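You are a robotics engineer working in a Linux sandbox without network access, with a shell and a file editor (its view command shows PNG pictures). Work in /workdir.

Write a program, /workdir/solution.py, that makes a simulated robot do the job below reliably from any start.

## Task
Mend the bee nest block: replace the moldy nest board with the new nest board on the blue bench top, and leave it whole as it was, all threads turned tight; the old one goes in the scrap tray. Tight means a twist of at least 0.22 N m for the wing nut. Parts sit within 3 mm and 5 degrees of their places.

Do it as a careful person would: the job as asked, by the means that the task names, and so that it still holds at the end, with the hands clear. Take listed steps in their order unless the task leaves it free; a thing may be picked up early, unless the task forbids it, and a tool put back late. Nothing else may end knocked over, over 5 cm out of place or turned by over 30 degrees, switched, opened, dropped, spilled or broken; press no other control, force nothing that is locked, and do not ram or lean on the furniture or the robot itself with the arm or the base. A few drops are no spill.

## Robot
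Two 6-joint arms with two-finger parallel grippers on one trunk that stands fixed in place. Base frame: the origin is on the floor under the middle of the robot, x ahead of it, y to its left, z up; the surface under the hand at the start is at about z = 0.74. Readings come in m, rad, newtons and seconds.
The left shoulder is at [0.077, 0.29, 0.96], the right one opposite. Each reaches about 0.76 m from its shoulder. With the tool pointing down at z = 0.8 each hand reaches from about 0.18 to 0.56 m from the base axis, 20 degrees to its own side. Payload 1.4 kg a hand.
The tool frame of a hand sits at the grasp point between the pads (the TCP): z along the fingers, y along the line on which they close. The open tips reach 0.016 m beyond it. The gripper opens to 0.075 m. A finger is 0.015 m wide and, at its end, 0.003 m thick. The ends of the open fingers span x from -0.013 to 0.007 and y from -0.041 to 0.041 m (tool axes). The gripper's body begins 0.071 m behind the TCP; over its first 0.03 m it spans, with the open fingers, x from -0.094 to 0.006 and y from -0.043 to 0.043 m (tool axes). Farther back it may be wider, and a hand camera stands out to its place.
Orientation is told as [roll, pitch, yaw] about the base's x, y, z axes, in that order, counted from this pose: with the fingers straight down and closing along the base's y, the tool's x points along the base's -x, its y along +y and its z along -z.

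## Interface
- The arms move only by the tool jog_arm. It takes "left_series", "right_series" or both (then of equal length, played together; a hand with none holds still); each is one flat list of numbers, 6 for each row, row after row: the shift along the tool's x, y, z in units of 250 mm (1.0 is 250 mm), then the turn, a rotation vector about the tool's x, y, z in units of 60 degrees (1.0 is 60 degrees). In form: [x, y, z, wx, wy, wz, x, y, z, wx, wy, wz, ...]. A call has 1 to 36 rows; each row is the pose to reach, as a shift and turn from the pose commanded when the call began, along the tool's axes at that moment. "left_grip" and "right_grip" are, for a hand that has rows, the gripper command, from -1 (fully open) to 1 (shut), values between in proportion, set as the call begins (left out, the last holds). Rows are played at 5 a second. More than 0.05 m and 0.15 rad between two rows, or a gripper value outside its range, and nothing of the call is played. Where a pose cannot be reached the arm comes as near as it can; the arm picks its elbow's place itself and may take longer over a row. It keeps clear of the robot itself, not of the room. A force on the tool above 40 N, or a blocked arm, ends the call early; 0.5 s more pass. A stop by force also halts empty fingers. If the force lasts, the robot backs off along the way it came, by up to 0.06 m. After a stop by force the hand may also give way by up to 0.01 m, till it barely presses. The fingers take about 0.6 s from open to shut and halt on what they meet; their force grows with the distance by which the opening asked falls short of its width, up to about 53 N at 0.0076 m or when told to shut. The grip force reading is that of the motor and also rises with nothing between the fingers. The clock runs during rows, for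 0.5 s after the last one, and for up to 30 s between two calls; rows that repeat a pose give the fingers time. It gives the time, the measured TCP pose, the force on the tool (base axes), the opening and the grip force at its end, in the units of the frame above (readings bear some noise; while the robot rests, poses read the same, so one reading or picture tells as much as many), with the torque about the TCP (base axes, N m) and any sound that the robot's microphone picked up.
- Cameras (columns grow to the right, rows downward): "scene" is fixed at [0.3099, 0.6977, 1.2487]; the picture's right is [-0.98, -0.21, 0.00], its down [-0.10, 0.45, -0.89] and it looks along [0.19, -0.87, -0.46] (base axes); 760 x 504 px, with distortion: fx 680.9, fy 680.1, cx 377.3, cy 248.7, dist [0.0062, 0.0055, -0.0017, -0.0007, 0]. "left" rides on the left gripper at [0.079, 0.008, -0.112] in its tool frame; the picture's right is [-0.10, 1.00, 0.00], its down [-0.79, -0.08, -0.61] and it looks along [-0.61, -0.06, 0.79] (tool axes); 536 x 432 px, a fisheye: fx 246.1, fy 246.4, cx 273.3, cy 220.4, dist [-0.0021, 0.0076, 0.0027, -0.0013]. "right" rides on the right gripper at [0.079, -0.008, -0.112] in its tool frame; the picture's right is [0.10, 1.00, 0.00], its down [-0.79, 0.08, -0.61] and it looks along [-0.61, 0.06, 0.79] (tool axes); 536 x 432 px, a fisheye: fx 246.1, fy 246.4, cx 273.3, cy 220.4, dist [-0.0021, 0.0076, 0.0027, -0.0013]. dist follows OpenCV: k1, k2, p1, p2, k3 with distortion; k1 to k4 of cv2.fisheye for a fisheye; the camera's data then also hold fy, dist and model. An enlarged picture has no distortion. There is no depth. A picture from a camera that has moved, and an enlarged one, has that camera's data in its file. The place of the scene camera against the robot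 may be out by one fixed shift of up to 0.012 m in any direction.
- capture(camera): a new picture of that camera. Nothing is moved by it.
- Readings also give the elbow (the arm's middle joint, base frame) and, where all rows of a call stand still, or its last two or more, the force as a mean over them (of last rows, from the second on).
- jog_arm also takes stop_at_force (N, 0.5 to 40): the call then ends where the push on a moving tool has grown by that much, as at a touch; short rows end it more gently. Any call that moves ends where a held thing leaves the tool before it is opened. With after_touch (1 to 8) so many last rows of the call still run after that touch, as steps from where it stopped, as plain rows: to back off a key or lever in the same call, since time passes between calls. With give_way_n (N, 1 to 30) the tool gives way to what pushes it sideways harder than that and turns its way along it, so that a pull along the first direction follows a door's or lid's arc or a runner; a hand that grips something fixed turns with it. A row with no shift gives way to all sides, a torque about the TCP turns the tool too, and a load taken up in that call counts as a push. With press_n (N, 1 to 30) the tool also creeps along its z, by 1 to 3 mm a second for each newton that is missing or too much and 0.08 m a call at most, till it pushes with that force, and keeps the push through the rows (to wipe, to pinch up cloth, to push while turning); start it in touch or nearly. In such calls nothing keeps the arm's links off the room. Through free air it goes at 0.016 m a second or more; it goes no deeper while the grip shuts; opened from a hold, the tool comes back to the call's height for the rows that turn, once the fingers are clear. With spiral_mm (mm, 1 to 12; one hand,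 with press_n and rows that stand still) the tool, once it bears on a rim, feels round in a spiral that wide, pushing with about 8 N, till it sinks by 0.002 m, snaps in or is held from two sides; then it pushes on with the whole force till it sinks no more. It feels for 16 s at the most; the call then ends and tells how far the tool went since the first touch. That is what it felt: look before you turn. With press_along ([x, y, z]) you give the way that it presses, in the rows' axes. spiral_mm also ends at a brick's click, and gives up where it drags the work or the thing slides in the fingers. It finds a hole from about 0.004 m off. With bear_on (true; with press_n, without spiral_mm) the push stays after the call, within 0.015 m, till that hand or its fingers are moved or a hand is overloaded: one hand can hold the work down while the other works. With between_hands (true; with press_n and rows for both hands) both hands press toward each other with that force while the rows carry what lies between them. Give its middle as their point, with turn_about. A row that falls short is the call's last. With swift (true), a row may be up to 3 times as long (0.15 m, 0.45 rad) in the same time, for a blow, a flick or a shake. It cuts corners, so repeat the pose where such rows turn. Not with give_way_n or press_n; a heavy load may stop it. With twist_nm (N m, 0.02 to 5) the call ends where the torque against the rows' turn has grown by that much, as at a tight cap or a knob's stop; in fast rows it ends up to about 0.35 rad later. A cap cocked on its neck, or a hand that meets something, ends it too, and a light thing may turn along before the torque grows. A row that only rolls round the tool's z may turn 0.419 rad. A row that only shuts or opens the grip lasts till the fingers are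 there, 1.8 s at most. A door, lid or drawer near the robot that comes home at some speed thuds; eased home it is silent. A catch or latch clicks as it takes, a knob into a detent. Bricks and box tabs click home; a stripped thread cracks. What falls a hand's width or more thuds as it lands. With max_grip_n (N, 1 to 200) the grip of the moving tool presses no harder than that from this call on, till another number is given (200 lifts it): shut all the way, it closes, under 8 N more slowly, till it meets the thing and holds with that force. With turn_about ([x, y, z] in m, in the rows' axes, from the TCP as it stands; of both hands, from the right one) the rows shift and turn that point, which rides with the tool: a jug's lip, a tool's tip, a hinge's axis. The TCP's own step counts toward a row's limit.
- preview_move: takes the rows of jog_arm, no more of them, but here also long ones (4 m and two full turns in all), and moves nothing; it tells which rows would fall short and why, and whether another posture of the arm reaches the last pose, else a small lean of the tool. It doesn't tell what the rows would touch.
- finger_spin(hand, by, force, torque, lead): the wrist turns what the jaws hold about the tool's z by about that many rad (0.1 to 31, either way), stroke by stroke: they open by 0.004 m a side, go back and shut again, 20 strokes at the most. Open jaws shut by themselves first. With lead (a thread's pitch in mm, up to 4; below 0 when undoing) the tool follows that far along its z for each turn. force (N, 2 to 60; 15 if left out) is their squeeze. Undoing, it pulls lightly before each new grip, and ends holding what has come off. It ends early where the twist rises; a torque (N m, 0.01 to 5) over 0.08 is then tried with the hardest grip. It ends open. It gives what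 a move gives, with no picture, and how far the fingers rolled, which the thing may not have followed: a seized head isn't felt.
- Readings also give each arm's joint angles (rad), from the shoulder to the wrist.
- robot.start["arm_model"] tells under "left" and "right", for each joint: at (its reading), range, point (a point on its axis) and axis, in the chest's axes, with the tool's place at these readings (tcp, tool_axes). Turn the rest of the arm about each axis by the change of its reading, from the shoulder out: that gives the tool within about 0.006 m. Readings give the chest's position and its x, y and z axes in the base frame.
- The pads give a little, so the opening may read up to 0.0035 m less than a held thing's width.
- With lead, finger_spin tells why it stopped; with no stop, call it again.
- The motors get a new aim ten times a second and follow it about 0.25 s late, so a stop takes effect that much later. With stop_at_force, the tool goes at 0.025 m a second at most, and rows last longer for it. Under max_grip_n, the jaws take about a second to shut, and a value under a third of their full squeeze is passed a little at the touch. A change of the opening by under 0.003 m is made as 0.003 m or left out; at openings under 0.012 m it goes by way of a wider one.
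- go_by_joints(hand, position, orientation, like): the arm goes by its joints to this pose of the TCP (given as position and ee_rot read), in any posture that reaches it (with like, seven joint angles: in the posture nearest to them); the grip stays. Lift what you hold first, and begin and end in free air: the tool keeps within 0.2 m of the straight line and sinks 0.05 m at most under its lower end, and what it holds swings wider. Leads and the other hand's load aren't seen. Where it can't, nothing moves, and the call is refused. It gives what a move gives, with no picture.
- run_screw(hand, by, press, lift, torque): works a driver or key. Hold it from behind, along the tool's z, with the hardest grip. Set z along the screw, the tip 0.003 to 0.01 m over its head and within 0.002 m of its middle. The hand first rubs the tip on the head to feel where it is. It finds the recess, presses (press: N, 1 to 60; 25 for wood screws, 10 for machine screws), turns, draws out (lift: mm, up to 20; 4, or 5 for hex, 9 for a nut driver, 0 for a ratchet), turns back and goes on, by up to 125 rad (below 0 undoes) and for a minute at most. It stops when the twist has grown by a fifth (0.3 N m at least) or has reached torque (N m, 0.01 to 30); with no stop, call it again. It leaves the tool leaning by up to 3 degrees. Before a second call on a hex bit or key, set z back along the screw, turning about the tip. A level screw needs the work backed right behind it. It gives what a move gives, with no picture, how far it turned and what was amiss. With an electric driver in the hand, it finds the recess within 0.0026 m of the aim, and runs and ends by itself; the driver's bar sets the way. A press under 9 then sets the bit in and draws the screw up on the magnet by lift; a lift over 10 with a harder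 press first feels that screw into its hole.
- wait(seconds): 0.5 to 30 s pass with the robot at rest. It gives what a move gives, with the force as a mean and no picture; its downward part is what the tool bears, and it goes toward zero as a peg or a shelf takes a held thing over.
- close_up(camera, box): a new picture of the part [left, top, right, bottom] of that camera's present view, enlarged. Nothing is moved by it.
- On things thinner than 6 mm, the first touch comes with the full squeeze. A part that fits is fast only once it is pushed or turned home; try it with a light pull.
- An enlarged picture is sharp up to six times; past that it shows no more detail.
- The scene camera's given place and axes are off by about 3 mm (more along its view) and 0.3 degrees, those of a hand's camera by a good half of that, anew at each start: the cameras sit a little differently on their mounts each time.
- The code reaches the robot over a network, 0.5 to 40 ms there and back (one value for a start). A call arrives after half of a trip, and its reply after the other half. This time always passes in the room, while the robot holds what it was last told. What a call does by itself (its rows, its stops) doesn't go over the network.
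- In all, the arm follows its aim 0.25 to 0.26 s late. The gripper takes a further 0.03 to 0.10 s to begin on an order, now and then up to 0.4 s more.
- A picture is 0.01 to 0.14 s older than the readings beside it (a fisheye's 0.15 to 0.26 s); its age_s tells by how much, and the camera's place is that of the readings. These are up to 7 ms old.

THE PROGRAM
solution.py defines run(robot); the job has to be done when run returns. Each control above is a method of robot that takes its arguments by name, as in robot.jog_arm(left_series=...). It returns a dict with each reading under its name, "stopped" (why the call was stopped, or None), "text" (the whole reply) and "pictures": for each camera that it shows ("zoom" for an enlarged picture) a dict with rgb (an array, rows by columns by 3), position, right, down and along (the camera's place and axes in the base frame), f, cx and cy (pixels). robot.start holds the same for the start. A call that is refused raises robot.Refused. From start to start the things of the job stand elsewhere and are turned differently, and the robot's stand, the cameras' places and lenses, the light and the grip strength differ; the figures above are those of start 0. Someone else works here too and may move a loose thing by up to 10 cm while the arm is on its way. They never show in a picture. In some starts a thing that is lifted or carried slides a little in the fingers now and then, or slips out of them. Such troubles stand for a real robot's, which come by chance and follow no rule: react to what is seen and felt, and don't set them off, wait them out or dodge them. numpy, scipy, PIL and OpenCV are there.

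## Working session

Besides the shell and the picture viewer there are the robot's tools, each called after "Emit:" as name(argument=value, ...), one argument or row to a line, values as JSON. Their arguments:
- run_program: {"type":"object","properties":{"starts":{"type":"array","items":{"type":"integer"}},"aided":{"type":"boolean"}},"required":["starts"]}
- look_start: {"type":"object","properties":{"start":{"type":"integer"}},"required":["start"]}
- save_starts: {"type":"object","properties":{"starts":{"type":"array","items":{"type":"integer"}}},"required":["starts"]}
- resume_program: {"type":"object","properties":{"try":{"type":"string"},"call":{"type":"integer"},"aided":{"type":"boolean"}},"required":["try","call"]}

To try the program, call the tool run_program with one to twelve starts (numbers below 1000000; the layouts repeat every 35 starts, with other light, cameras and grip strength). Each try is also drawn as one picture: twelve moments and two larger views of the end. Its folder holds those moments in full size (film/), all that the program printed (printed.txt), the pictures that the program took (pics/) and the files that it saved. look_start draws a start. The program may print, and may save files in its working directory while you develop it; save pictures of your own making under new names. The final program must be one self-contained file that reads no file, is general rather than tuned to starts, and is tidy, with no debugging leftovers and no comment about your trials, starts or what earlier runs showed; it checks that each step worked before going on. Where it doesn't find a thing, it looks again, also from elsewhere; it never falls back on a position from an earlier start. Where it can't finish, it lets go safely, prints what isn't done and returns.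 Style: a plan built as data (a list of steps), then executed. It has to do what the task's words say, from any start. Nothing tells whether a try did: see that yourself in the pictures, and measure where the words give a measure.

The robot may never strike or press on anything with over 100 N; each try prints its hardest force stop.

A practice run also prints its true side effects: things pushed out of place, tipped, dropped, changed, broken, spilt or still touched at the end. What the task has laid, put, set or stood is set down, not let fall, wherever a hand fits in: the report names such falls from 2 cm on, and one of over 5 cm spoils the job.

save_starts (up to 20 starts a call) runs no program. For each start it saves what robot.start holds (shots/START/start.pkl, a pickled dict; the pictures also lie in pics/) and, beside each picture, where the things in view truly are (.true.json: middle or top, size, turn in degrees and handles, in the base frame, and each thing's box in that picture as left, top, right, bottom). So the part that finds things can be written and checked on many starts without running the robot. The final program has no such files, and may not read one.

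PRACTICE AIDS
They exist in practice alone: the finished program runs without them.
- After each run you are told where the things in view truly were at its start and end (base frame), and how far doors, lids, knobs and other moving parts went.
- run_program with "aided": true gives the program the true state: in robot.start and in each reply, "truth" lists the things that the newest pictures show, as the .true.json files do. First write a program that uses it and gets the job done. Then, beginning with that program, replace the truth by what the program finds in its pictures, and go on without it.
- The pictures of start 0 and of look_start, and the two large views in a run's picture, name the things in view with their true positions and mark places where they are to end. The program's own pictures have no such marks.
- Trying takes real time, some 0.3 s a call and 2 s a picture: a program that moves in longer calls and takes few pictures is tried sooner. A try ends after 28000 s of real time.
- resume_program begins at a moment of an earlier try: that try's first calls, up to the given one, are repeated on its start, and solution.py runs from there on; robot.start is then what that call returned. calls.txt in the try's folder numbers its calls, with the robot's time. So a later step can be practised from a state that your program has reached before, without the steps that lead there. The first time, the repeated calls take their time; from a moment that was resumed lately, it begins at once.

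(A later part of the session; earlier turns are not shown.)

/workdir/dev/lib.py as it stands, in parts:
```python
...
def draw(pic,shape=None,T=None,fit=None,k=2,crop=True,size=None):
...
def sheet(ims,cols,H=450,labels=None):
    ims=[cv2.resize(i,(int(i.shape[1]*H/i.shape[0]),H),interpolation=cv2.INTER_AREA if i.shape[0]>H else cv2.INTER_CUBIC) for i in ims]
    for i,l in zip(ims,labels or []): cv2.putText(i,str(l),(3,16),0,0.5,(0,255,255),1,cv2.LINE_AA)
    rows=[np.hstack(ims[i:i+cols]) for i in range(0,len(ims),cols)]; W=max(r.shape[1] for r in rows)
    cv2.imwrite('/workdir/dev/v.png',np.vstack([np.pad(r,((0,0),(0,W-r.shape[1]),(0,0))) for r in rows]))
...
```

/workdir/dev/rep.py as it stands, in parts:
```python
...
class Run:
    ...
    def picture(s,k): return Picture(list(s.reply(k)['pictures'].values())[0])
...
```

View /workdir/dev/v.png

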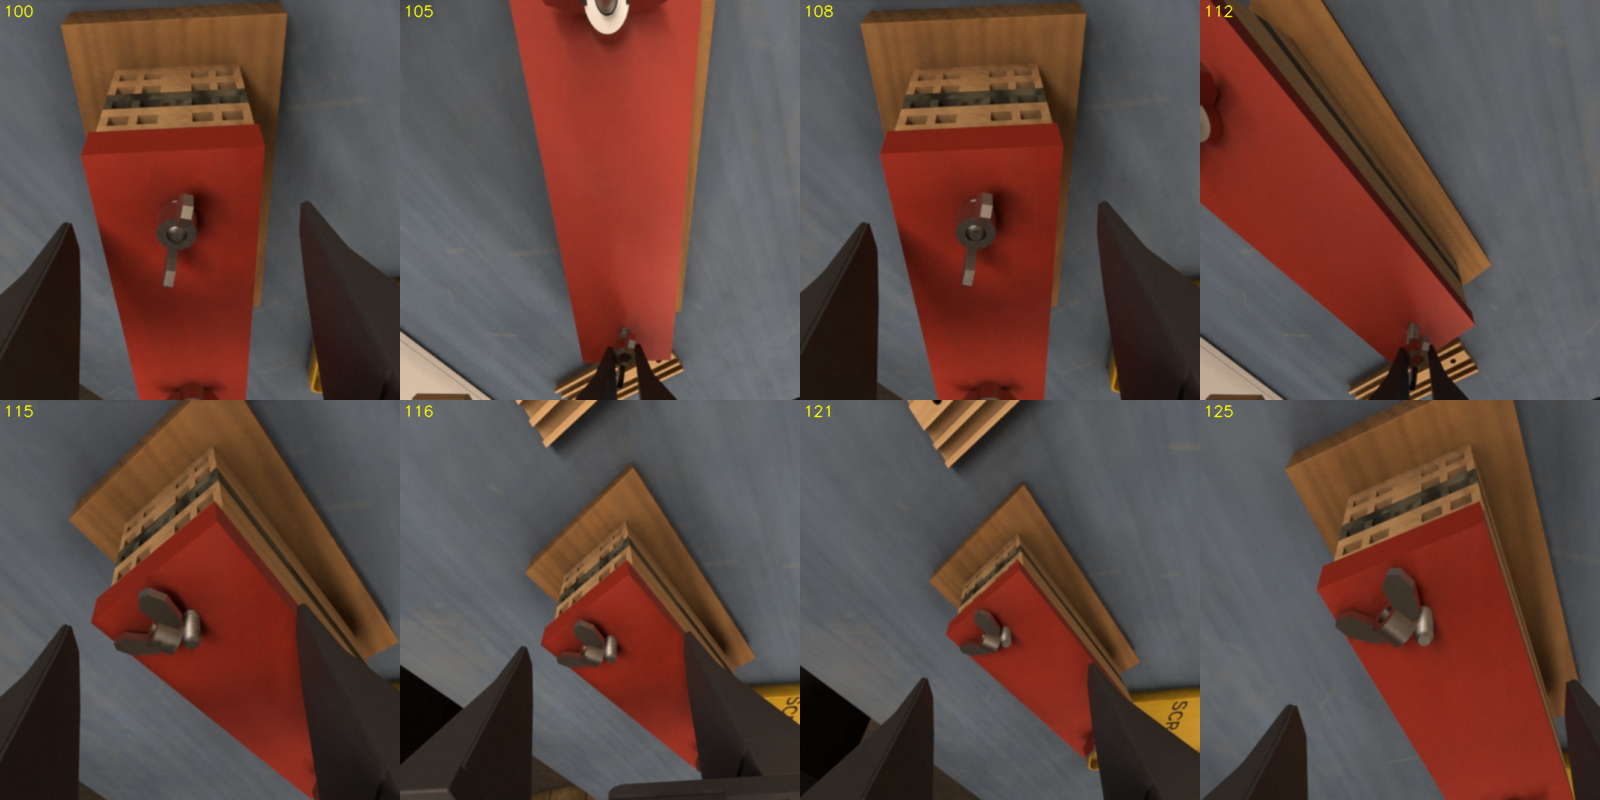

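```bash
cd /workdir/runs; awk '$1>=192 && $1<=215' 017_start11/log.txt | cut -c1-170 | grep -v "fit the block\|learn"; echo; awk '$1>=114 && $1<=135' 017_start14/log.txt | cut -c1-170| grep -v "fit the block\|learn"; for s in 017_*; do echo $s; grep "free?" $s/log.txt | tr '\n' ';' | tr -s ' '; echo; done
```

```text
 192  349.7     grip 9 -> 11.8 F 26.0 moved [ 0.2  0.2 -0.   0.6 -0.6 -0.2]
 193  354.0   turn -90 -> 90 push 0.0 T -0.04 w 11.8 err [-0.2  1.3 -0.2  7.   1.4 -0. ] 
 194  355.3     grip 75 -> 75.0 F 0.1 moved [-0.  -0.2 -0.1 -0.7 -0.1 -0. ]
 196  358.9    fit wing nut 2 r q 0.62 n 132 d [  0.5  -0.3   0.1   0.6   3.7 -41. ] sd [0.4 0.1 0.5 4.7 4.7 3.1] 
 196  358.9   nut rise 5.02 yaw 121 TRUE d[-6.2  2.2 -0.5] yaw -0 tilt 0
 197  360.3     line r go [-1.5 -0.7  0.1] err [-1.6 -0.9 -1.8 -1.4  6.7 -0.2]
 198  361.6     line r go [1.6 0.9 1.8] err [-0.9 -1.1 -0.3 -3.9  4.2 -0.1]
 199  362.9     line r go [0.9 1.1 0.3] err [ 2.   1.4  2.9  4.9 -5.7 -0.1]
 200  364.2     grip 9 -> 11.8 F 27.9 moved [-1.4 -1.2 -0.  -4.8  5.6  0.1]
 201  365.9 STOP stopped in row 7 (right hand): the held thing left the tool; the commanded pose is now the measured one
 201  365.9 ## trying to take off wing nut 2: the right arm stopped short: stopped in row 7 (right hand): the held thing left the tool; the commanded pose is now the meas
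 205  369.7     grip 75 -> 75.0 F 0.0 moved [-0.3  0.3  0.   2.1  1.9  1.5]
 206  371.9     line r go [ 0.   0.  35.2] err [-0.5 -0.2 -2.9 -1.7  3.6  0.7]
 207  374.2   travel r (373.4 -16.0 913.2 | 131.8 t170.2) err [-1.4 -0.3  0.4 -1.2  6.1 -1.6]
 209  374.2    fit wing nut 2 r q 0.62 n 126 d [  0.1  -0.5   0.6   1.8   1.5 592. ] sd [0.4 0.2 0.6 4.9 5.  3.4] 
 209  374.2   nut rise 5.58 yaw 155 TRUE d[-5.   1.6 -1.1] yaw -0 tilt 0
 210  377.0     line r go [  1.8  -0.2 -35.2] err [ 1.   0.5  1.9  0.8 -4.1 -0.4]
 212  378.7    fit wing nut 2 r q 0.50 n 135 d [-0.3 -0.3 -0.1 -1.2  1.1 -3.8] sd [0.5 0.1 0.5 4.7 4.7 3.1] 
 212  378.7   nut rise 5.51 yaw 155 TRUE d[-6.   1.3 -1. ] yaw 0 tilt 0
 213  380.1     line r go [1.9 0.9 1.2] err [ 1.4 -0.5  1.2  2.1 -3.2  2.5]
 214  381.4     line r go [-1.4  0.5 -1.2] err [ 0.8  0.2  0.9  2.2 -2.8 -0.2]
 215  382.8     grip 9 -> 12.0 F 26.6 moved [ 0.  -0.   0.   0.  -0.1 -0. ]

 114  195.7    fit wing nut 1 l q 0.69 n 132 d [  0.2   0.    0.   -1.5   3.4 -15.7] sd [0.4 0.1 0.5 4.8 4.6 2.9] 
 114  195.7   nut rise 4.76 yaw 57 TRUE d[ 0.8  7.6 -0.3] yaw 1 tilt 0
 115  197.1     grip 9 -> 12.0 F 22.9 moved [-0.5  0.2  0.1  1.   1.8 -0.2]
 116  201.4   turn -90 -> 90 push 0.0 T -0.01 w 11.8 err [-0.6  1.2 -0.9  3.   8.8 -0. ] 
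 117  202.7     grip 75 -> 74.9 F 0.0 moved [-0.1  0.1  0.2 -0.2  0.6  0.2]
 119  206.2    fit wing nut 1 l q 0.70 n 135 d [ -0.3  -0.1   0.2   1.5  -3.8 -31.5] sd [0.4 0.1 0.5 4.7 4.5 2.8] 
 119  206.2   nut rise 5.44 yaw -124 TRUE d[ 1.3  8.1 -0.9] yaw 0 tilt 0
 120  207.7     line l go [-5.4  2.2 -1.2] err [-0.4  0.  -2.4  1.   3.9 -0.6]
 121  209.0     line l go [ 0.4 -0.   2.4] err [-1.4  0.4 -1.7  2.4  7.4 -0.7]
 122  210.3     line l go [ 1.4 -0.4  1.7] err [ 2.2 -1.2  2.8 -3.8 -7.6 -1.1]
 123  211.6 STOP stopped in row 4 (left hand): the held thing left the tool; the commanded pose is now the measured one
 123  211.6 ## trying to take off wing nut 1: the left arm stopped short: stopped in row 4 (left hand): the held thing left the tool; the commanded pose is now the measur
 126  214.9     grip 75 -> 74.4 F 0.1 moved [-0. -0. -0.  0.  0. -0.]
 127  217.1     line l go [ 0.   0.  35.9] err [-1.4  0.8 -2.1  2.8  7.2  0.5]
 129  219.5   travel l (504.0 135.7 913.8 | 69.2 t173.9) err [-0.2  0.7  0.4 -2.1  0.7 -5.4]
 131  219.5    fit wing nut 1 l q 0.73 n 131 d [-0.3  0.   0.   1.3 -3.3 -1.5] sd [0.4 0.1 0.6 4.5 4.8 2.5] 
 131  219.5   nut rise 5.48 yaw -125 TRUE d[ 1.   7.8 -1. ] yaw 1 tilt 0
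 132  222.3     line l go [  1.6  -0.5 -34.9] err [-0.5  0.5  0.3  2.9  2.1 -0.2]
 133  222.3    fit wing nut 1 l q 0.67 n 129 d [-0.1  0.  -0.2  1.1 -2.9  0.7] sd [0.4 0.1 0.5 4.6 4.7 2.7] 
 133  222.3   nut rise 5.29 yaw -125 TRUE d[ 1.   8.1 -0.8] yaw 1 tilt 0
 134  223.8     grip 9 -> 11.8 F 26.1 moved [ 0.5 -0.3 -0.5 -1.1 -2.3 -0. ]
 135  228.2   turn -90 -> 90 push 2.5 T -0.06 w 11.8 err [-0.5 -0.7 -0.6 -0.8  2.7 -0. ] 
 135  228.2   free? False 5.5
017_start0
 92 159.4 free? False 5.7; 97 170.0 free? False 6.4; 105 183.2 free? False 14.1; 112 195.1 free? False 15.9;
017_start1
 107 185.8 free? False 6.3; 115 199.2 free? True 12.0; 246 408.6 free? False 5.8; 253 420.6 free? True 10.2;
017_start11
 101 175.0 free? False 5.6; 108 188.2 free? False 5.7; 114 198.8 free? True 13.0; 216 386.7 free? False 5.5; 224 401.2 free? False 7.0; 231 413.1 free? True 12.1;
017_start14
 135 228.2 free? False 5.5; 141 238.9 free? True 15.7; 229 407.6 free? False 6.1; 236 420.1 free? True 14.5;
017_start16
 130 221.0 free? False 7.6; 137 233.2 free? True 14.3; 215 393.1 free? False 6.7; 222 405.2 free? True 13.5;
017_start21
 104 178.8 free? False 5.4; 110 189.9 free? True 12.4; 197 356.1 free? False 6.0; 203 366.6 free? True 11.6;
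017_start25
 121 206.7 free? False 6.2; 129 221.6 free? False 5.2; 136 233.4 free? True 12.2; 224 403.3 free? False 6.2; 229 413.8 free? False 6.1; 236 425.9 free? True 14.6;
017_start26
 119 204.2 free? False 5.7; 125 216.2 free? False 6.3; 132 228.9 free? True 17.0; 223 405.5 free? False 6.3; 228 416.2 free? False 6.8; 237 431.5 free? True 14.5;
017_start30
 101 173.2 free? False 6.8; 106 183.8 free? False 7.1; 115 198.4 free? True 13.4; 206 374.3 free? False 6.9; 212 385.0 free? True 10.9;
017_start33
 103 182.3 free? False 5.9; 109 193.0 free? True 15.9; 188 351.7 free? False 6.3; 194 362.3 free? True 14.5;
017_start4
 89 156.0 free? False 7.3; 96 169.4 free? False 7.2; 104 182.7 free? True 13.3; 188 348.4 free? False 5.7; 193 359.0 free? False 6.5; 199 369.7 free? True 8.2;
017_start7
 91 160.4 free? False 6.4; 97 172.4 free? False 6.1; 103 183.0 free? True 14.3; 183 343.1 free? False 6.4; 190 356.3 free? False 6.5; 196 366.8 free? True 11.5;
```

```bash
cd /workdir/runs; f(){ echo "== $1"; awk -v a=$2 -v b=$3 '$1>=a && $1<=b' $1/log.txt | cut -c1-150 | grep -v "   fit \|learn"; }; f 017_start7 444 451; f 017_start14 876 883; f 017_start30 596 603; f 017_start30 628 635; f 017_start26 146 154
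```

```text
== 017_start7
 445  714.9     line l go [  0.3  -1.2 -17.9] err [-0.2  0.3 -0.6 -1.2  1.2 -4.1]
 447  716.9     line l go [  0.2  -0.2 -21.4] err [-0.9  1.9 -0.9  5.2  3.1 -1.5]
 449  718.5     line l go [ 1.  -1.8  0.9] err [  3.1  -3.8   1.6 -10.   -7.7  -0.8]
 450  720.0     line l go [-3.1  3.8 -1.6] err [-2.1  2.9 -1.4  8.1  6.3  1.2]
 451  721.5     line l go [ 2.1 -2.9  1.4] err [ 2.5 -3.   1.6 -6.7 -5.   1.3]
 451  721.5 ## trying to put the roof on the block: the fingers did not get round the roof
== 017_start14
 877 1432.3     line r go [ -3.3   1.7 -19.8] err [ 2.7 -0.  -1.  -2.4  2.  -2.2]
 879 1434.3     line r go [ -2.4   0.5 -19.7] err [ 1.6  0.4  0.2 -0.5 -0.5 -0.7]
 881 1436.0     line r go [-1.5 -0.   0.1] err [ 1.6  0.5 -0.7  0.  -1.3  0.2]
 882 1437.5     line r go [-1.6 -0.5  0.7] err [ 1.2  0.3 -1.7  0.2 -1.3  0.3]
 883 1439.0     line r go [-1.2 -0.3  1.7] err [-1.7 -1.8 -3.6 -7.   8.4 -0.1]
 883 1439.0 ## trying to put the block back in its place: the fingers did not get round the roof
== 017_start30
 597  972.2     line r go [  0.3   1.2 -17.1] err [-1.5 -1.1 -0.2 -4.1  6.3  0.1]
 599  974.2     line r go [  1.6   1.3 -21.8] err [  8.3   5.7   7.3  32.  -36.   10.3]
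 601  976.0     line r go [-8.8 -5.2 -7.4] err [  8.8   4.8   6.5  29.5 -38.6   8. ]
 602  977.8     line r go [-8.8 -4.8 -6.5] err [  8.7   4.8   6.3  29.3 -38.1   8. ]
 603  979.5     line r go [-8.7 -4.8 -6.3] err [  8.1   4.7   6.3  27.  -35.5   7.3]
 603  979.5 ## trying to screw wing nut 2 on: the fingers did not get round wing nut 2
== 017_start30
 629 1015.0     line r go [ -0.3  -0.5 -18.1] err [ 0.4  0.5  3.8  0.6 -1.6 -1.1]
 631 1017.2     line r go [  0.4  -0.6 -25.7] err [  7.7  13.1  14.8  86.3 -26.3  20.1]
 633 1019.3     line r go [ -9.2 -13.3 -15.2] err [  8.7  14.8  14.3  93.1 -30.2  15.7]
 634 1021.2     line r go [ -8.7 -14.8 -14.3] err [  8.3  14.7  14.7  89.7 -29.3  11.7]
 635 1023.1     line r go [ -8.3 -14.7 -14.7] err [  7.9  14.7  14.5  88.1 -29.6   9.1]
 635 1023.1 ## trying to screw wing nut 2 on: the fingers did not get round wing nut 2
== 017_start26
 147  260.9   travel r (433.2 -4.6 910.3 | 149.1 t173.6) err [  1.7   3.1   2.4   5.9 -11.1  -2.5]
 149  260.9   nut rise 0.39 yaw -30 TRUE d[ 5.6  0.7 -0.9] yaw -1 tilt 0
 150  263.7     line r go [  0.5  -1.5 -36.1] err [ 0.1 -0.5 -1.7  0.  -0.6  0.3]
 151  263.7   nut rise 0.25 yaw -30 TRUE d[ 5.7  0.4 -0.7] yaw -1 tilt 0
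 152  265.2     line r go [-0.1  1.2  2.4] err [-0.7 -0.8 -1.4 -2.6  3.  -1.8]
 153  266.5     line r go [0.7 0.8 1.4] err [ 0.2 -0.1  0.8  0.1 -0.9 -0.2]
 154  267.9     grip 0 -> 4.7 F 55.8 moved [-0.9 -0.3  2.5 -0.4  3.5  1.7]
 154  267.9 ## trying to take off wing nut 2: the fingers missed wing nut 2
```

```bash
cd /workdir/runs; f(){ echo "== $1"; awk -v a=$2 -v b=$3 '$1>=a && $1<=b' $1/log.txt | cut -c1-170 | grep -v "   fit "; }; f 017_start11 276 312; f 017_start33 290 325
```

```text
== 017_start11
 276  486.4     line l go [ -0.5  -1.5 -23.4] err [ 1.4 -0.6  1.8 -1.  -0.2  0.5]
 277  486.4    learn s 2 (399.0 33.2 740.0 | 65.6 t0.0) TRUE d[-4.   2.8 -0.5] yaw 0 tilt 0 
 278  488.1     line l go [-1.5  0.2 -1.4] err [ 0.7  0.1 -1.  -0.2  1.5  1. ]
 279  489.4     grip 0 -> 57.3 F 50.9 moved [-0.5  0.8 -0.9  2.7  0.3  0.4]
 280  490.9     line l go [ 0.2 -0.1 13. ] err [-0.6  0.4 -4.2  3.2  4.  -0. ]
 281  492.4     line l go [ 0.6 -0.4 13. ] err [-0.1  0.6 -2.6  3.7  4.8  1.3]
 282  494.0     line l go [ 0.1 -0.6 13. ] err [ 0.3  0.7 -3.   4.   5.1  2. ]
 283  495.5     line l go [-0.3 -0.7 13. ] err [-0.3  0.7 -4.   4.6  5.8  1.1]
 284  497.0     line l go [ 0.3 -0.7 11.7] err [-0.2  0.7 -3.6  6.6  7.8  1. ]
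 285  498.3     line l go [ 0.2 -0.7  3.6] err [ 0.1  0.4 -3.8  3.4  3.8  1. ]
 287  499.2   held nest board 5 moved [-0.1 -0.1  0.1  2.8  3.8 -0.5] w 57.3 (399.2 33.7 868.1 | 65.6 t0.5) TRUE d[-4.3  3.3 -0.6] yaw 0 tilt 0
 288  499.2    learn s 4 (398.8 33.8 740.0 | 65.6 t0.0) TRUE d[-3.8  2.2 -0.5] yaw 0 tilt 0 
 289  500.7     line l go [-0.1 -0.1  3.5] err [ 0.4  0.6 -3.4  4.7  5.3 -0.5]
 291  501.6   held nest board 5 moved [ 0.   0.  -0.   0.9 -0.3  0.2] w 57.3 (399.0 34.5 867.7 | 65.6 t0.5) TRUE d[-4.1  2.5 -1.2] yaw 0 tilt 0
 292  501.6    learn s 2 (398.6 34.5 740.0 | 65.6 t0.0) TRUE d[-3.6  1.5 -0.5] yaw 0 tilt 0 
 293  503.1     line l go [-0.1 -0.1  4.7] err [ 0.   0.2 -3.9  5.6  6.6 -0.7]
 295  504.0   held nest board 5 moved [-0.  -0.   0.  -0.3  0.1 -0. ] w 57.3 (398.6 34.8 866.8 | 65.6 t0.5) TRUE d[-3.6  2.2 -0.3] yaw 0 tilt 0
 296  504.0    learn s 0 (398.4 34.7 740.0 | 65.6 t0.0) TRUE d[-3.4  1.3 -0.5] yaw 0 tilt 0 
 297  505.5     line l go [-0.2 -0.1  5.2] err [-0.   0.3 -4.2  5.1  6.2 -0.3]
 299  506.4   held nest board 5 moved [ 0.   0.  -0.   0.2 -0.1  0. ] w 57.3 (398.5 34.9 867.2 | 65.6 t0.5) TRUE d[-3.5  2.1 -0.7] yaw 0 tilt 0
 300  506.4    learn s 1 (398.3 34.7 740.0 | 65.6 t0.0) TRUE d[-3.3  1.3 -0.5] yaw 0 tilt 0 
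 301  507.9     line l go [-0.2 -0.2  4.6] err [ 0.1  0.4 -3.9  5.1  6.1 -0.1]
 302  508.8 ## trying to lay nest board 5 aside: nest board 5 sticks on the rods
 304  511.1     line l go [-0.2 -0.2  4.5] err [ 0.1  0.3 -3.9  4.9  5.7 -0.2]
 306  512.0   held nest board 5 moved [-0.   0.  -0.   0.2  0.   0. ] w 57.3 (398.5 34.9 867.9 | 65.6 t0.4) TRUE d[-3.6  2.1 -0.4] yaw 0 tilt 0
 307  512.0    learn s 1 (398.1 34.6 740.0 | 65.6 t0.0) TRUE d[-3.1  1.4 -0.5] yaw 0 tilt 0 
 308  513.5     line l go [-0.3 -0.4  4.3] err [ 0.1  0.5 -4.   5.3  6.3  0.3]
 310  514.4   held nest board 5 moved [-0.   0.   0.   0.1 -0.   0.1] w 57.3 (398.4 35.3 867.7 | 65.6 t0.5) TRUE d[-3.4  1.7 -1.2] yaw 0 tilt 0
 311  514.4    learn s 0 (398.1 34.8 740.0 | 65.6 t0.0) TRUE d[-3.1  1.2 -0.5] yaw 0 tilt 0 
 312  515.9     line l go [-0.3 -0.5  4.3] err [ 0.2  0.4 -3.7  2.9  3.2  1. ]
== 017_start33
 290  507.8     line r go [ 0.6 -0.3 13. ] err [-0.5 -1.1 -5.6 -5.1  3.9  0.4]
 291  509.3     line r go [ 0.5  1.1 12.9] err [-0.6 -1.2 -5.3 -8.   7.5 -0.3]
 292  510.9     line r go [ 0.6  1.2 12.8] err [-0.7 -1.2 -5.5 -6.7  6.5 -0.5]
 293  512.4     line r go [ 0.7  1.2 12.8] err [-0.6 -1.  -4.3 -6.1  5.9 -0.5]
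 294  513.9     line r go [ 0.6  1.  12.8] err [-0.8 -1.2 -6.5 -8.2  8.  -0.6]
 295  515.5     line r go [ 0.8  1.2 12.8] err [-0.8 -1.2 -5.7 -8.1  8.1 -0.4]
 296  517.0     line r go [ 0.8  1.2 12.8] err [-0.8 -1.3 -4.6 -9.1  8.9 -0.4]
 297  518.5     line r go [ 0.8  1.3 12.8] err [-0.5 -1.  -4.1 -9.   9.1 -0.4]
 298  520.1     line r go [ 0.5  1.  12.8] err [ -0.9  -1.3  -4.9 -10.   10.2  -0.4]
 299  521.6     line r go [ 0.9  1.3 11.3] err [-0.8 -1.2 -4.  -9.1  9.2 -0.4]
 300  522.9     line r go [0.8 1.2 4. ] err [-0.8 -1.1 -4.6 -7.6  7.8 -0.3]
 302  523.9   held the moldy board moved [ 0.1  0.1  0.4  1.8 -0.2 -2.8] w 57.1 (453.0 83.4 867.2 | 59.7 t0.7) TRUE d[ 1.   1.6 -0.7] yaw 0 tilt 1
 303  523.9    learn s 13 (452.9 84.1 740.0 | 59.7 t0.0) TRUE d[ 2.1  0.9 -0.5] yaw 0 tilt 0 
 304  525.4     line r go [0.2 1.  5.2] err [ 0.7 -1.2 -5.2 -9.4  6.8 -1.8]
 306  526.4   held the moldy board moved [ 0.   0.   0.  -0.4 -0.6  0.1] w 57.1 (452.8 82.2 864.7 | 59.6 t0.8) TRUE d[2.1 1.7 0.8] yaw 0 tilt 1
 307  526.4    learn s 5 (452.1 83.9 740.0 | 59.6 t0.0) TRUE d[ 2.9  1.1 -0.5] yaw 0 tilt 0 
 308  527.9     line r go [-0.8  1.5  6.5] err [ 0.8 -0.8 -5.9 -7.6  5.  -0.4]
 310  528.9   held the moldy board moved [ 0.   0.   0.   0.8 -0.6  0.2] w 57.1 (452.7 82.9 865.4 | 59.6 t0.6) TRUE d[ 1.3  2.  -0.9] yaw 0 tilt 1
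 311  528.9    learn s 5 (452.2 84.0 740.0 | 59.6 t0.0) TRUE d[ 2.8  1.  -0.5] yaw 0 tilt 0 
 312  530.4     line r go [-0.1  1.2  7.2] err [-0.1 -1.1 -6.3 -8.8  7.7 -0.6]
 314  531.4   held the moldy board moved [ 0.   0.  -0.  -0.5 -0.1  0. ] w 57.1 (452.0 82.8 865.0 | 59.5 t0.7) TRUE d[ 2.   2.2 -0.5] yaw 0 tilt 1
 315  531.4    learn s 3 (451.8 84.0 740.0 | 59.6 t0.0) TRUE d[ 3.2  1.  -0.5] yaw 0 tilt 0 
 316  532.9     line r go [-0.2  1.1  6.9] err [ 0.1 -0.9 -5.6 -7.5  7.2 -0.3]
 317  533.8 ## trying to put the moldy board in the scrap tray: the moldy board sticks on the rods
 320  537.0     line r go [0.1 1.  7.8] err [-0.1 -0.8 -5.3 -6.8  6.5 -0.2]
 322  538.0   held the moldy board moved [ 0.  -0.   0.  -0.1 -0.2  0. ] w 57.1 (451.5 82.9 866.1 | 59.5 t0.6) TRUE d[2.5 2.  0.4] yaw 0 tilt 1
 323  538.0    learn s 2 (451.3 84.2 740.0 | 59.6 t0.0) TRUE d[ 3.7  0.8 -0.5] yaw 0 tilt 0 
 324  539.5     line r go [-0.3  1.3  5.5] err [ 0.2 -0.9 -4.5 -5.9  6.3 -0.5]
```

```bash
cd /workdir/runs; f(){ echo "== $1"; awk -v a=$2 -v b=$3 '$1>=a && $1<=b' $1/log.txt | cut -c1-170 ; }; f 017_start30 592 660 | grep -v "   fit \|learn"; f 017_start1 134 182 | grep -v "fit the block\|learn"; f 017_start26 458 475; cd ../dev; cat > a.py <<'E'
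from rep import *
r=Run('017_start30'); r1=Run('017_start1'); r2=Run('017_start26')
def pk(r,a,b): return [k for k in range(a,b) if r.R[k][0] in('capture','close_up')]
ks=pk(r,594,606)[:4]+pk(r,626,636)[:4]; k1=pk(r1,136,175)[:8]; k2=pk(r2,458,470)[:4]
sheet([draw(r.picture(k),k=1) for k in ks]+[draw(r1.picture(k),k=1) for k in k1]+[draw(r2.picture(k),k=1) for k in k2],5,H=330,labels=ks+k1+k2)
E
python3 a.py
```

```text
== 017_start30
 592  963.7     grip 75 -> 75.1 F 0.0 moved [ 0.1 -0.1  0.  -0.   0.  -0.3]
 593  963.7   nut rise 0.00 yaw 86 TRUE d[ 2.5  0.4 -0.5] yaw -0 tilt 0
 594  966.0     line r go [ 0.  0. 35.] err [-0.2 -1.3  1.2  1.  -1.3 -1.8]
 594  966.0 ## done: screw wing nut 1 on
 594  966.0  spot wing nut 2 -0.01 right grasp (-4.1 0.0 19.3 | 180.0 t160.0) (320.0 -200.0 740.0 | 40.0 t0.0)
 595  970.4   travel r (319.0 -204.1 798.4 | -99.7 t160.2) err [-0.6 -0.7 -0.9 -3.5 -0.4  2.2]
 597  972.2     line r go [  0.3   1.2 -17.1] err [-1.5 -1.1 -0.2 -4.1  6.3  0.1]
 599  974.2     line r go [  1.6   1.3 -21.8] err [  8.3   5.7   7.3  32.  -36.   10.3]
 601  976.0     line r go [-8.8 -5.2 -7.4] err [  8.8   4.8   6.5  29.5 -38.6   8. ]
 602  977.8     line r go [-8.8 -4.8 -6.5] err [  8.7   4.8   6.3  29.3 -38.1   8. ]
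 603  979.5     line r go [-8.7 -4.8 -6.3] err [  8.1   4.7   6.3  27.  -35.5   7.3]
 603  979.5 ## trying to screw wing nut 2 on: the fingers did not get round wing nut 2
 606  985.5     line r go [  0.    0.  153.5] err [-0.9 -1.2  1.3  0.5 -1.8 -2.5]
 606  985.5  spot wing nut 2 -0.07 right grasp (-4.1 0.0 19.3 | 180.0 t160.0) (320.0 -200.0 740.0 | 40.0 t0.0)
 607  988.7   travel r (316.8 -202.2 797.2 | -99.8 t160.2) err [-2.4  0.1 -2.1 -2.1 14.1  2.2]
 609  990.5     line r go [  3.1  -0.8 -15.8] err [-2.2 -1.5 -1.5 -5.9  8.   6. ]
 611  992.5     line r go [  1.9   1.7 -20.6] err [-1.8 -0.9 -1.5 -2.7  6.6  4.4]
 613  994.1     line r go [1.8 0.9 1.5] err [ 2.9  0.9  1.9  3.  -6.2 -4.7]
 614  995.7     line r go [-2.9 -0.9 -1.9] err [ 0.1 -0.1 -1.3 -1.3  2.3  2. ]
 615  997.0     grip 0 -> 11.6 F 60.4 moved [-0.  -0.  -0.1 -0.2  0.2 -0.1]
 616  999.1     line r go [ 0.  0. 35.] err [-0.8 -0.1 -0.1  0.6 -1.9  0.7]
 617  999.1   held wing nut 2 moved [-0.2  0.  -0.3  4.7 -8.3 -1. ] w 11.6 (319.4 -198.9 774.6 | 80.2 t0.6) TRUE d[-1.5  2.   0.9] yaw -0 tilt 0
 618 1001.7   travel r (315.9 -203.1 798.7 | -139.4 t160.7) err [-1.1 -0.5  0.4 -5.1 -1.9  5.7]
 619 1001.7   held wing nut 2 moved [ 0.1  0.1 -0.   1.3 -0.8 -0. ] w 11.6 (319.0 -200.5 780.4 | 40.3 t0.2) TRUE d[-1.9  0.5  0.1] yaw -0 tilt 1
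 620 1003.5     line r go [  1.1   0.5 -18.4] err [-0.1 -1.7 -1.5  1.1  4.3 -4.8]
 621 1005.0     line r go [  0.1   1.7 -14.5] err [-1.2 -1.1 -0.5 -1.6  7.3 -4.3]
 622 1007.2     line r go [ 1.2  1.1 -9.5] err [-1.7 -0.8  3.  -1.5  4.   0.1]
 624 1009.4     grip 75 -> 74.8 F 0.0 moved [ 0.   0.   0.   0.  -0.1  0. ]
 625 1011.5     line r go [ 0.  0. 40.] err [-0.6  0.   0.5  1.4 -3.9  0.8]
 627 1013.2   travel r (316.4 -202.6 799.9 | -139.8 t170.0) err [-0.1  0.5  0.1 -0.9 -0.7  3.9]
 629 1015.0     line r go [ -0.3  -0.5 -18.1] err [ 0.4  0.5  3.8  0.6 -1.6 -1.1]
 631 1017.2     line r go [  0.4  -0.6 -25.7] err [  7.7  13.1  14.8  86.3 -26.3  20.1]
 633 1019.3     line r go [ -9.2 -13.3 -15.2] err [  8.7  14.8  14.3  93.1 -30.2  15.7]
 634 1021.2     line r go [ -8.7 -14.8 -14.3] err [  8.3  14.7  14.7  89.7 -29.3  11.7]
 635 1023.1     line r go [ -8.3 -14.7 -14.7] err [  7.9  14.7  14.5  88.1 -29.6   9.1]
 635 1023.1 ## trying to screw wing nut 2 on: the fingers did not get round wing nut 2
 638 1029.1     line r go [  0.    0.  143.9] err [-0.4  0.  -1.  -2.2  7.  -3.2]
 638 1029.1  spot wing nut 2 0.26 right grasp (-4.1 0.0 19.3 | 180.0 t160.0) (320.0 -200.0 740.0 | 60.0 t0.0)
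 639 1032.0   travel r (312.5 -207.5 796.5 | -140.0 t160.5) err [ -1.9  -3.   -2.8 -10.7   3.3  -1.9]
 641 1033.8     line r go [  2.8   3.1 -15.1] err [-2.9 -0.6 -1.8 -6.7 10.2 -0.6]
 643 1035.8     line r go [  3.    1.1 -20.1] err [-1.5 -1.1 -0.9 -3.1  6.4 -4. ]
 645 1037.5     line r go [1.6 0.9 0.9] err [ 1.8  0.6  1.8  3.4 -7.1 -2.6]
 646 1039.0     line r go [-1.8 -0.6 -1.8] err [-2.9 -1.1 -1.5 -3.4  6.4 -1.7]
 647 1040.5     line r go [2.9 1.1 1.5] err [ 0.3  0.1  0.6 -2.2  4.5 -0.3]
 648 1041.9     grip 0 -> 11.6 F 59.7 moved [ 0.2  0.   0.1  0.2 -0.8 -0.1]
 649 1044.0     line r go [ 0.  0. 35.] err [-0.4 -0.2 -0.3 -1.4  4.  -0. ]
 650 1044.0   held wing nut 2 moved [-0.4  0.1 -1.   1.2 -5.5 -4.7] w 11.6 (317.5 -202.1 773.7 | 39.8 t0.2) TRUE d[-2.5  1.1  0.8] yaw 0 tilt 0
 651 1046.0   travel r (318.3 -203.0 800.3 | -120.0 t160.9) err [-0.2 -0.3 -0.6 -2.9  6.5 -2.5]
 652 1046.0   held wing nut 2 moved [-0.1  0.   0.1 -0.7  1.   1. ] w 11.6 (319.6 -200.4 779.5 | 59.9 t0.4) TRUE d[-1.7  1.4  0. ] yaw 0 tilt 1
 653 1047.8     line r go [  0.3   0.4 -17.5] err [ 0.6  0.3  0.1  2.  -0.1  3.4]
 654 1049.5     line r go [ -0.6  -0.3 -16.1] err [-0.3 -0.8  1.  -4.7 -1.8 -4.3]
 655 1051.7     line r go [  0.3   0.8 -11. ] err [-0.6 -0.2  2.9  0.9 -4.5 -4.6]
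 657 1053.9     grip 75 -> 75.1 F 0.1 moved [ 0.   0.1  0.2  0.2 -0.7  0.3]
 658 1056.1     line r go [ 0.  0. 40.] err [-1.6 -0.5 -0.5  0.3 -0.3 -1. ]
 660 1057.7   travel r (318.1 -203.2 799.4 | -120.4 t169.8) err [-0.7 -0.3 -0.4  2.7 -1.1 -0.5]
== 017_start1
 134  227.8     grip 0 -> 11.8 F 56.1 moved [ 0.1  0.   0.1 -0.3 -0.5  0.1]
 135  231.2   turn 18 -> 89 push -8 T -0.06 w 11.8 err [-0.7  1.  -1.7  3.7  8.3 -0. ] 
 136  232.5     grip 75 -> 74.6 F 0.0 moved [-1.8  1.6  0.   6.2  7.9 -1.8]
 138  236.0    fit wing nut 2 l q 0.32 n 123 d [-0.6 -0.6 -0.4  0.3 -3.  -8.7] sd [0.6 0.1 0.6 5.2 5.1 3.6] FAILED
 138  236.0    fit wing nut 2 l q 0.34 n 123 d [  -0.8   -0.3   -0.3    0.4   -3.2 -357.2] sd [0.5 0.1 0.6 5.1 5.1 3.6] FAILED
 138  236.0 ## trying to take off wing nut 2: cannot make out wing nut 2 on its rod
 140  239.5     line l go [ 0.  0. 44.] err [-0.3  0.2 -1.3  1.4  1.4 -0.1]
 143  240.4  spot? the block left True (385.0 83.9 740.0 | 66.2 t0.0) TRUE d[ 8.   6.1 -0.5] yaw 1 tilt 0
 144  240.4    fit wing nut 2 l q 0.50 n 119 d [  -1.    -0.2    1.3    0.4  -11.  -355.8] sd [0.6 0.1 0.8 6.  7.1 2.3] 
 144  240.4  on rods? wing nut 2 True (361.5 30.9 853.0 | -132.0 t0.0) TRUE d[ 9.5  6.1 -0.5] yaw 1 tilt 0
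 145  243.1   travel l (362.7 32.9 908.8 | 48.3 t169.9) err [-0.2  0.5  1.  -4.3 -3.6  1.2]
 147  243.1    fit wing nut 2 l q 0.46 n 117 d [  -1.    -0.3    0.8   -0.3   -2.1 -352.1] sd [0.5 0.1 0.7 5.1 5.1 3.4] 
 147  243.1   nut rise 0.76 yaw -132 TRUE d[ 8.9  6.5 -1.3] yaw 1 tilt 0
 148  245.9     line l go [  0.5  -0.7 -35.1] err [-0.6  0.2  0.5  2.7  4.3 -0.8]
 149  245.9    fit wing nut 2 l q 0.30 n 121 d [-0.6 -0.7 -0.3  1.3 -2.8  1.8] sd [0.6 0.1 0.6 5.1 5.1 3.6] FAILED
 149  245.9    fit wing nut 2 l q 0.32 n 122 d [  0.3   0.9  -0.4  -1.1   2.7 350.1] sd [0.6 0.1 0.6 5.1 5.1 3.6] FAILED
 149  245.9 ## trying to take off wing nut 2: cannot make out wing nut 2 on its rod
 151  249.7     line l go [ 0.   0.  46.6] err [-0.3  0.3 -1.   1.3  1.3 -0.7]
 154  250.6  spot? the block left True (385.0 83.7 740.0 | 66.1 t0.0) TRUE d[ 8.   6.3 -0.5] yaw 1 tilt 0
 155  250.6    fit wing nut 2 l q 0.50 n 119 d [  -1.    -0.2    1.2    4.4  -10.8 -347. ] sd [0.6 0.1 0.8 6.  7.1 2.4] 
 155  250.6  on rods? wing nut 2 True (361.6 30.6 853.0 | -132.1 t0.0) TRUE d[ 9.4  6.4 -0.5] yaw 1 tilt 0
 156  253.4   travel l (362.8 32.3 908.6 | 48.2 t169.9) err [-0.2  0.1  0.8  0.7  2.3 -0.5]
 158  253.4    fit wing nut 2 l q 0.48 n 117 d [  -1.    -0.4    0.8    0.4   -1.9 -350.1] sd [0.5 0.1 0.7 5.1 5.2 3.4] 
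 158  253.4   nut rise 0.77 yaw -132 TRUE d[ 9.1  6.9 -1.3] yaw 1 tilt 0
 159  256.3     line l go [  0.5  -0.6 -34.6] err [ 0.4 -0.1  1.   1.   1.5 -0. ]
 160  256.3    fit wing nut 2 l q 0.29 n 122 d [-0.6 -0.7 -0.4  1.4 -3.   1. ] sd [0.6 0.1 0.6 5.1 5.1 3.4] FAILED
 160  256.3    fit wing nut 2 l q 0.33 n 122 d [  -0.9   -0.4   -0.4    1.3   -3.  -347.6] sd [0.5 0.1 0.6 5.  5.  3.3] FAILED
 160  256.3 ## trying to take off wing nut 2: cannot make out wing nut 2 on its rod
 162  259.9     line l go [ 0.   0.  45.5] err [-0.   0.2 -0.6  1.   0.4  0. ]
 165  260.9  spot? the block left True (385.2 83.3 740.0 | 66.1 t0.0) TRUE d[ 7.8  6.7 -0.5] yaw 1 tilt 0
 166  260.9    fit wing nut 2 l q 0.52 n 119 d [  -1.2   -0.1    1.5    4.8   -8.5 -348.9] sd [0.5 0.1 0.8 5.9 7.  2.2] 
 166  260.9  on rods? wing nut 2 True (361.7 30.3 853.0 | -132.2 t0.0) TRUE d[ 9.3  6.7 -0.5] yaw 1 tilt 0
 167  263.8   travel l (363.4 31.7 908.6 | 48.3 t169.9) err [ 0.3 -0.2  0.8 -1.8 -0.3  1.6]
 169  263.8    fit wing nut 2 l q 0.46 n 117 d [  -1.1   -0.3    0.8    0.6   -2.5 -348. ] sd [0.5 0.1 0.7 5.2 5.1 3.5] 
 169  263.8   nut rise 0.79 yaw -132 TRUE d[ 9.2  7.2 -1.3] yaw 1 tilt 0
 170  266.7     line l go [ -0.3  -0.2 -34.8] err [-0.  -0.   1.   0.5  0.9  0.7]
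 171  266.7    fit wing nut 2 l q 0.34 n 122 d [-0.7 -0.7 -0.4  0.3 -3.3 -0.8] sd [0.5 0.1 0.6 5.1 5.  3.6] FAILED
 171  266.7    fit wing nut 2 l q 0.35 n 122 d [  -1.    -0.4   -0.3    0.6   -3.5 -350.2] sd [0.5 0.1 0.6 5.1 5.  3.5] FAILED
 171  266.7 ## trying to take off wing nut 2: cannot make out wing nut 2 on its rod
 173  270.4     line l go [ 0.   0.  45.9] err [-0.8  0.7 -0.9  0.5  0.5 -0.1]
 176  271.3  spot? the block left True (385.1 83.3 740.0 | 66.1 t0.0) TRUE d[ 7.9  6.7 -0.5] yaw 1 tilt 0
 177  271.3    fit wing nut 2 l q 0.54 n 119 d [  -1.    -0.2    1.1    2.2  -11.2 -348.8] sd [0.5 0.1 0.8 6.1 7.1 2.2] 
 177  271.3  on rods? wing nut 2 True (361.6 30.3 853.0 | -132.1 t0.0) TRUE d[ 9.4  6.7 -0.5] yaw 1 tilt 0
 178  274.1   travel l (362.3 32.0 907.3 | 48.2 t170.0) err [-0.7  0.1 -0.6 -1.8 -1.6  0.7]
 180  274.1    fit wing nut 2 l q 0.49 n 117 d [  -1.    -0.4    0.6    0.7   -1.7 -350.6] sd [0.5 0.1 0.7 5.1 5.3 3.4] 
 180  274.1   nut rise 0.64 yaw -132 TRUE d[ 9.2  7.  -1.1] yaw 1 tilt 0
 181  276.9     line l go [  0.9  -0.4 -33.5] err [-0.5 -0.   0.3 -4.6 -4.4 -0.6]
 182  276.9    fit wing nut 2 l q 0.38 n 121 d [-0.8 -0.7 -0.2  0.5 -3.1 -0. ] sd [0.5 0.1 0.6 5.2 5.  3.7] FAILED
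 182  276.9    fit wing nut 2 l q 0.39 n 123 d [  -1.    -0.4   -0.1    0.7   -3.3 -349.1] sd [0.5 0.1 0.6 5.2 5.  3.8] 
 182  276.9   nut rise 0.51 yaw -132 TRUE d[ 9.4  6.9 -1. ] yaw 1 tilt 0
== 017_start26
 458  751.4     line r go [ 0.3 -0.4 -4.2] err [-0.3  0.5  2.6  1.4 -0.2  0.5]
 460  753.7     grip 75 -> 75.0 F 0.0 moved [-0.  -0.   0.  -0.2  0.1 -0.2]
 461  756.2     line r go [ 0.  0. 63.] err [ 0.5  0.4  0.5  4.1 -5.2 -0. ]
 462  756.2    fit the block r q 0.72 n 486 d [ 1.2  0.1 -0.8  0.4 -2.1 -0.9] sd [0.1 0.1 0.2 1.  0.9 0.7] 
 462  756.2    learn s 3 (466.4 39.8 740.0 | 60.5 t0.0) TRUE d[ 3.6  3.2 -0.5] yaw -1 tilt 0 
 462  756.2 ## done: put nest board 5 on the block
 462  756.2  transfer the roof 1.00 right grasp (-33.3 0.0 19.5 | 180.0 t164.0) (466.4 39.8 837.0 | 60.5 t0.0)
 463  760.3   travel r (353.5 -273.6 798.3 | -99.9 t163.5) err [ 0.4 -0.5 -1.2  8.2 -1.7 -1.8]
 464  760.3    fit the roof r q 0.02 n 154 d [-4.4 -0.7 -0.6 -0.6  6.5  0.1] sd [ 0.3  0.1  0.3 13.1  4.7  1.4] FAILED
 465  760.3    fit the roof r q 0.02 n 154 d [-5.5 -0.7 -0.6  0.1  5.7 -0.2] sd [ 0.4  0.2  0.3 13.2  5.2  1.6] FAILED
 465  760.3 ## trying to put the roof on the block: the roof is not where it was
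 468  766.2     line r go [  0.    0.  121.7] err [  1.2   0.    2.5   0.4 -12.1   0.1]
 470  766.2    fit the block r q 0.71 n 616 d [  -0.     5.7   -4.9    5.6    7.6 -176.1] sd [0.3 0.1 0.1 0.8 0.9 0.7] 
 470  766.2    learn s 9 (465.3 42.2 740.0 | 60.3 t0.0) TRUE d[ 4.7  0.8 -0.5] yaw -0 tilt 0 
 470  766.2  spot? the block right True (465.3 42.2 740.0 | 60.3 t0.0) TRUE d[ 4.7  0.8 -0.5] yaw -0 tilt 0
 471  766.2    fit the roof r q 0.07 n 198 d [-23.3  -9.9   3.3 -97.4  -0.5 172.6] sd [0.3 0.1 0.5 8.  7.9 1.4] FAILED
 472  766.2    fit the roof r q 0.88 n 154 d [  -5.1   -2.9    1.6   -2.7    3.6 -174.4] sd [ 0.1  0.2  0.3 14.8  3.4  1.1] 
 472  766.2    learn s 6 (354.9 -288.7 740.0 | 80.0 t0.0) TRUE d[4.1 1.7 0. ] yaw -0 tilt 0 
 472  766.2  spot? the roof right True (354.9 -288.7 740.0 | 80.0 t0.0) TRUE d[4.1 1.7 0. ] yaw -0 tilt 0
 472  766.2  transfer the roof 1.00 right grasp (-33.3 0.0 19.5 | 180.0 t164.0) (465.2 42.4 837.0 | 60.3 t0.0)
 473  770.4   travel r (346.4 -320.3 798.1 | -100.0 t164.1) err [-2.7  1.1 -1.4 -1.6  2.5  0.3]
 474  770.4    fit the roof r q 0.88 n 154 d [-0.4  2.5  0.4 -1.2  3.9  1.6] sd [0.1 0.1 0.1 4.9 1.4 0.8] 
 474  770.4    learn s 4 (352.7 -288.3 740.0 | 80.1 t0.0) TRUE d[6.3 1.3 0. ] yaw -0 tilt 0 
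 475  772.3     line r go [  0.3  -0.9 -16.4] err [-0.3  0.4 -0.7 -0.8  2.  -0.8]
```

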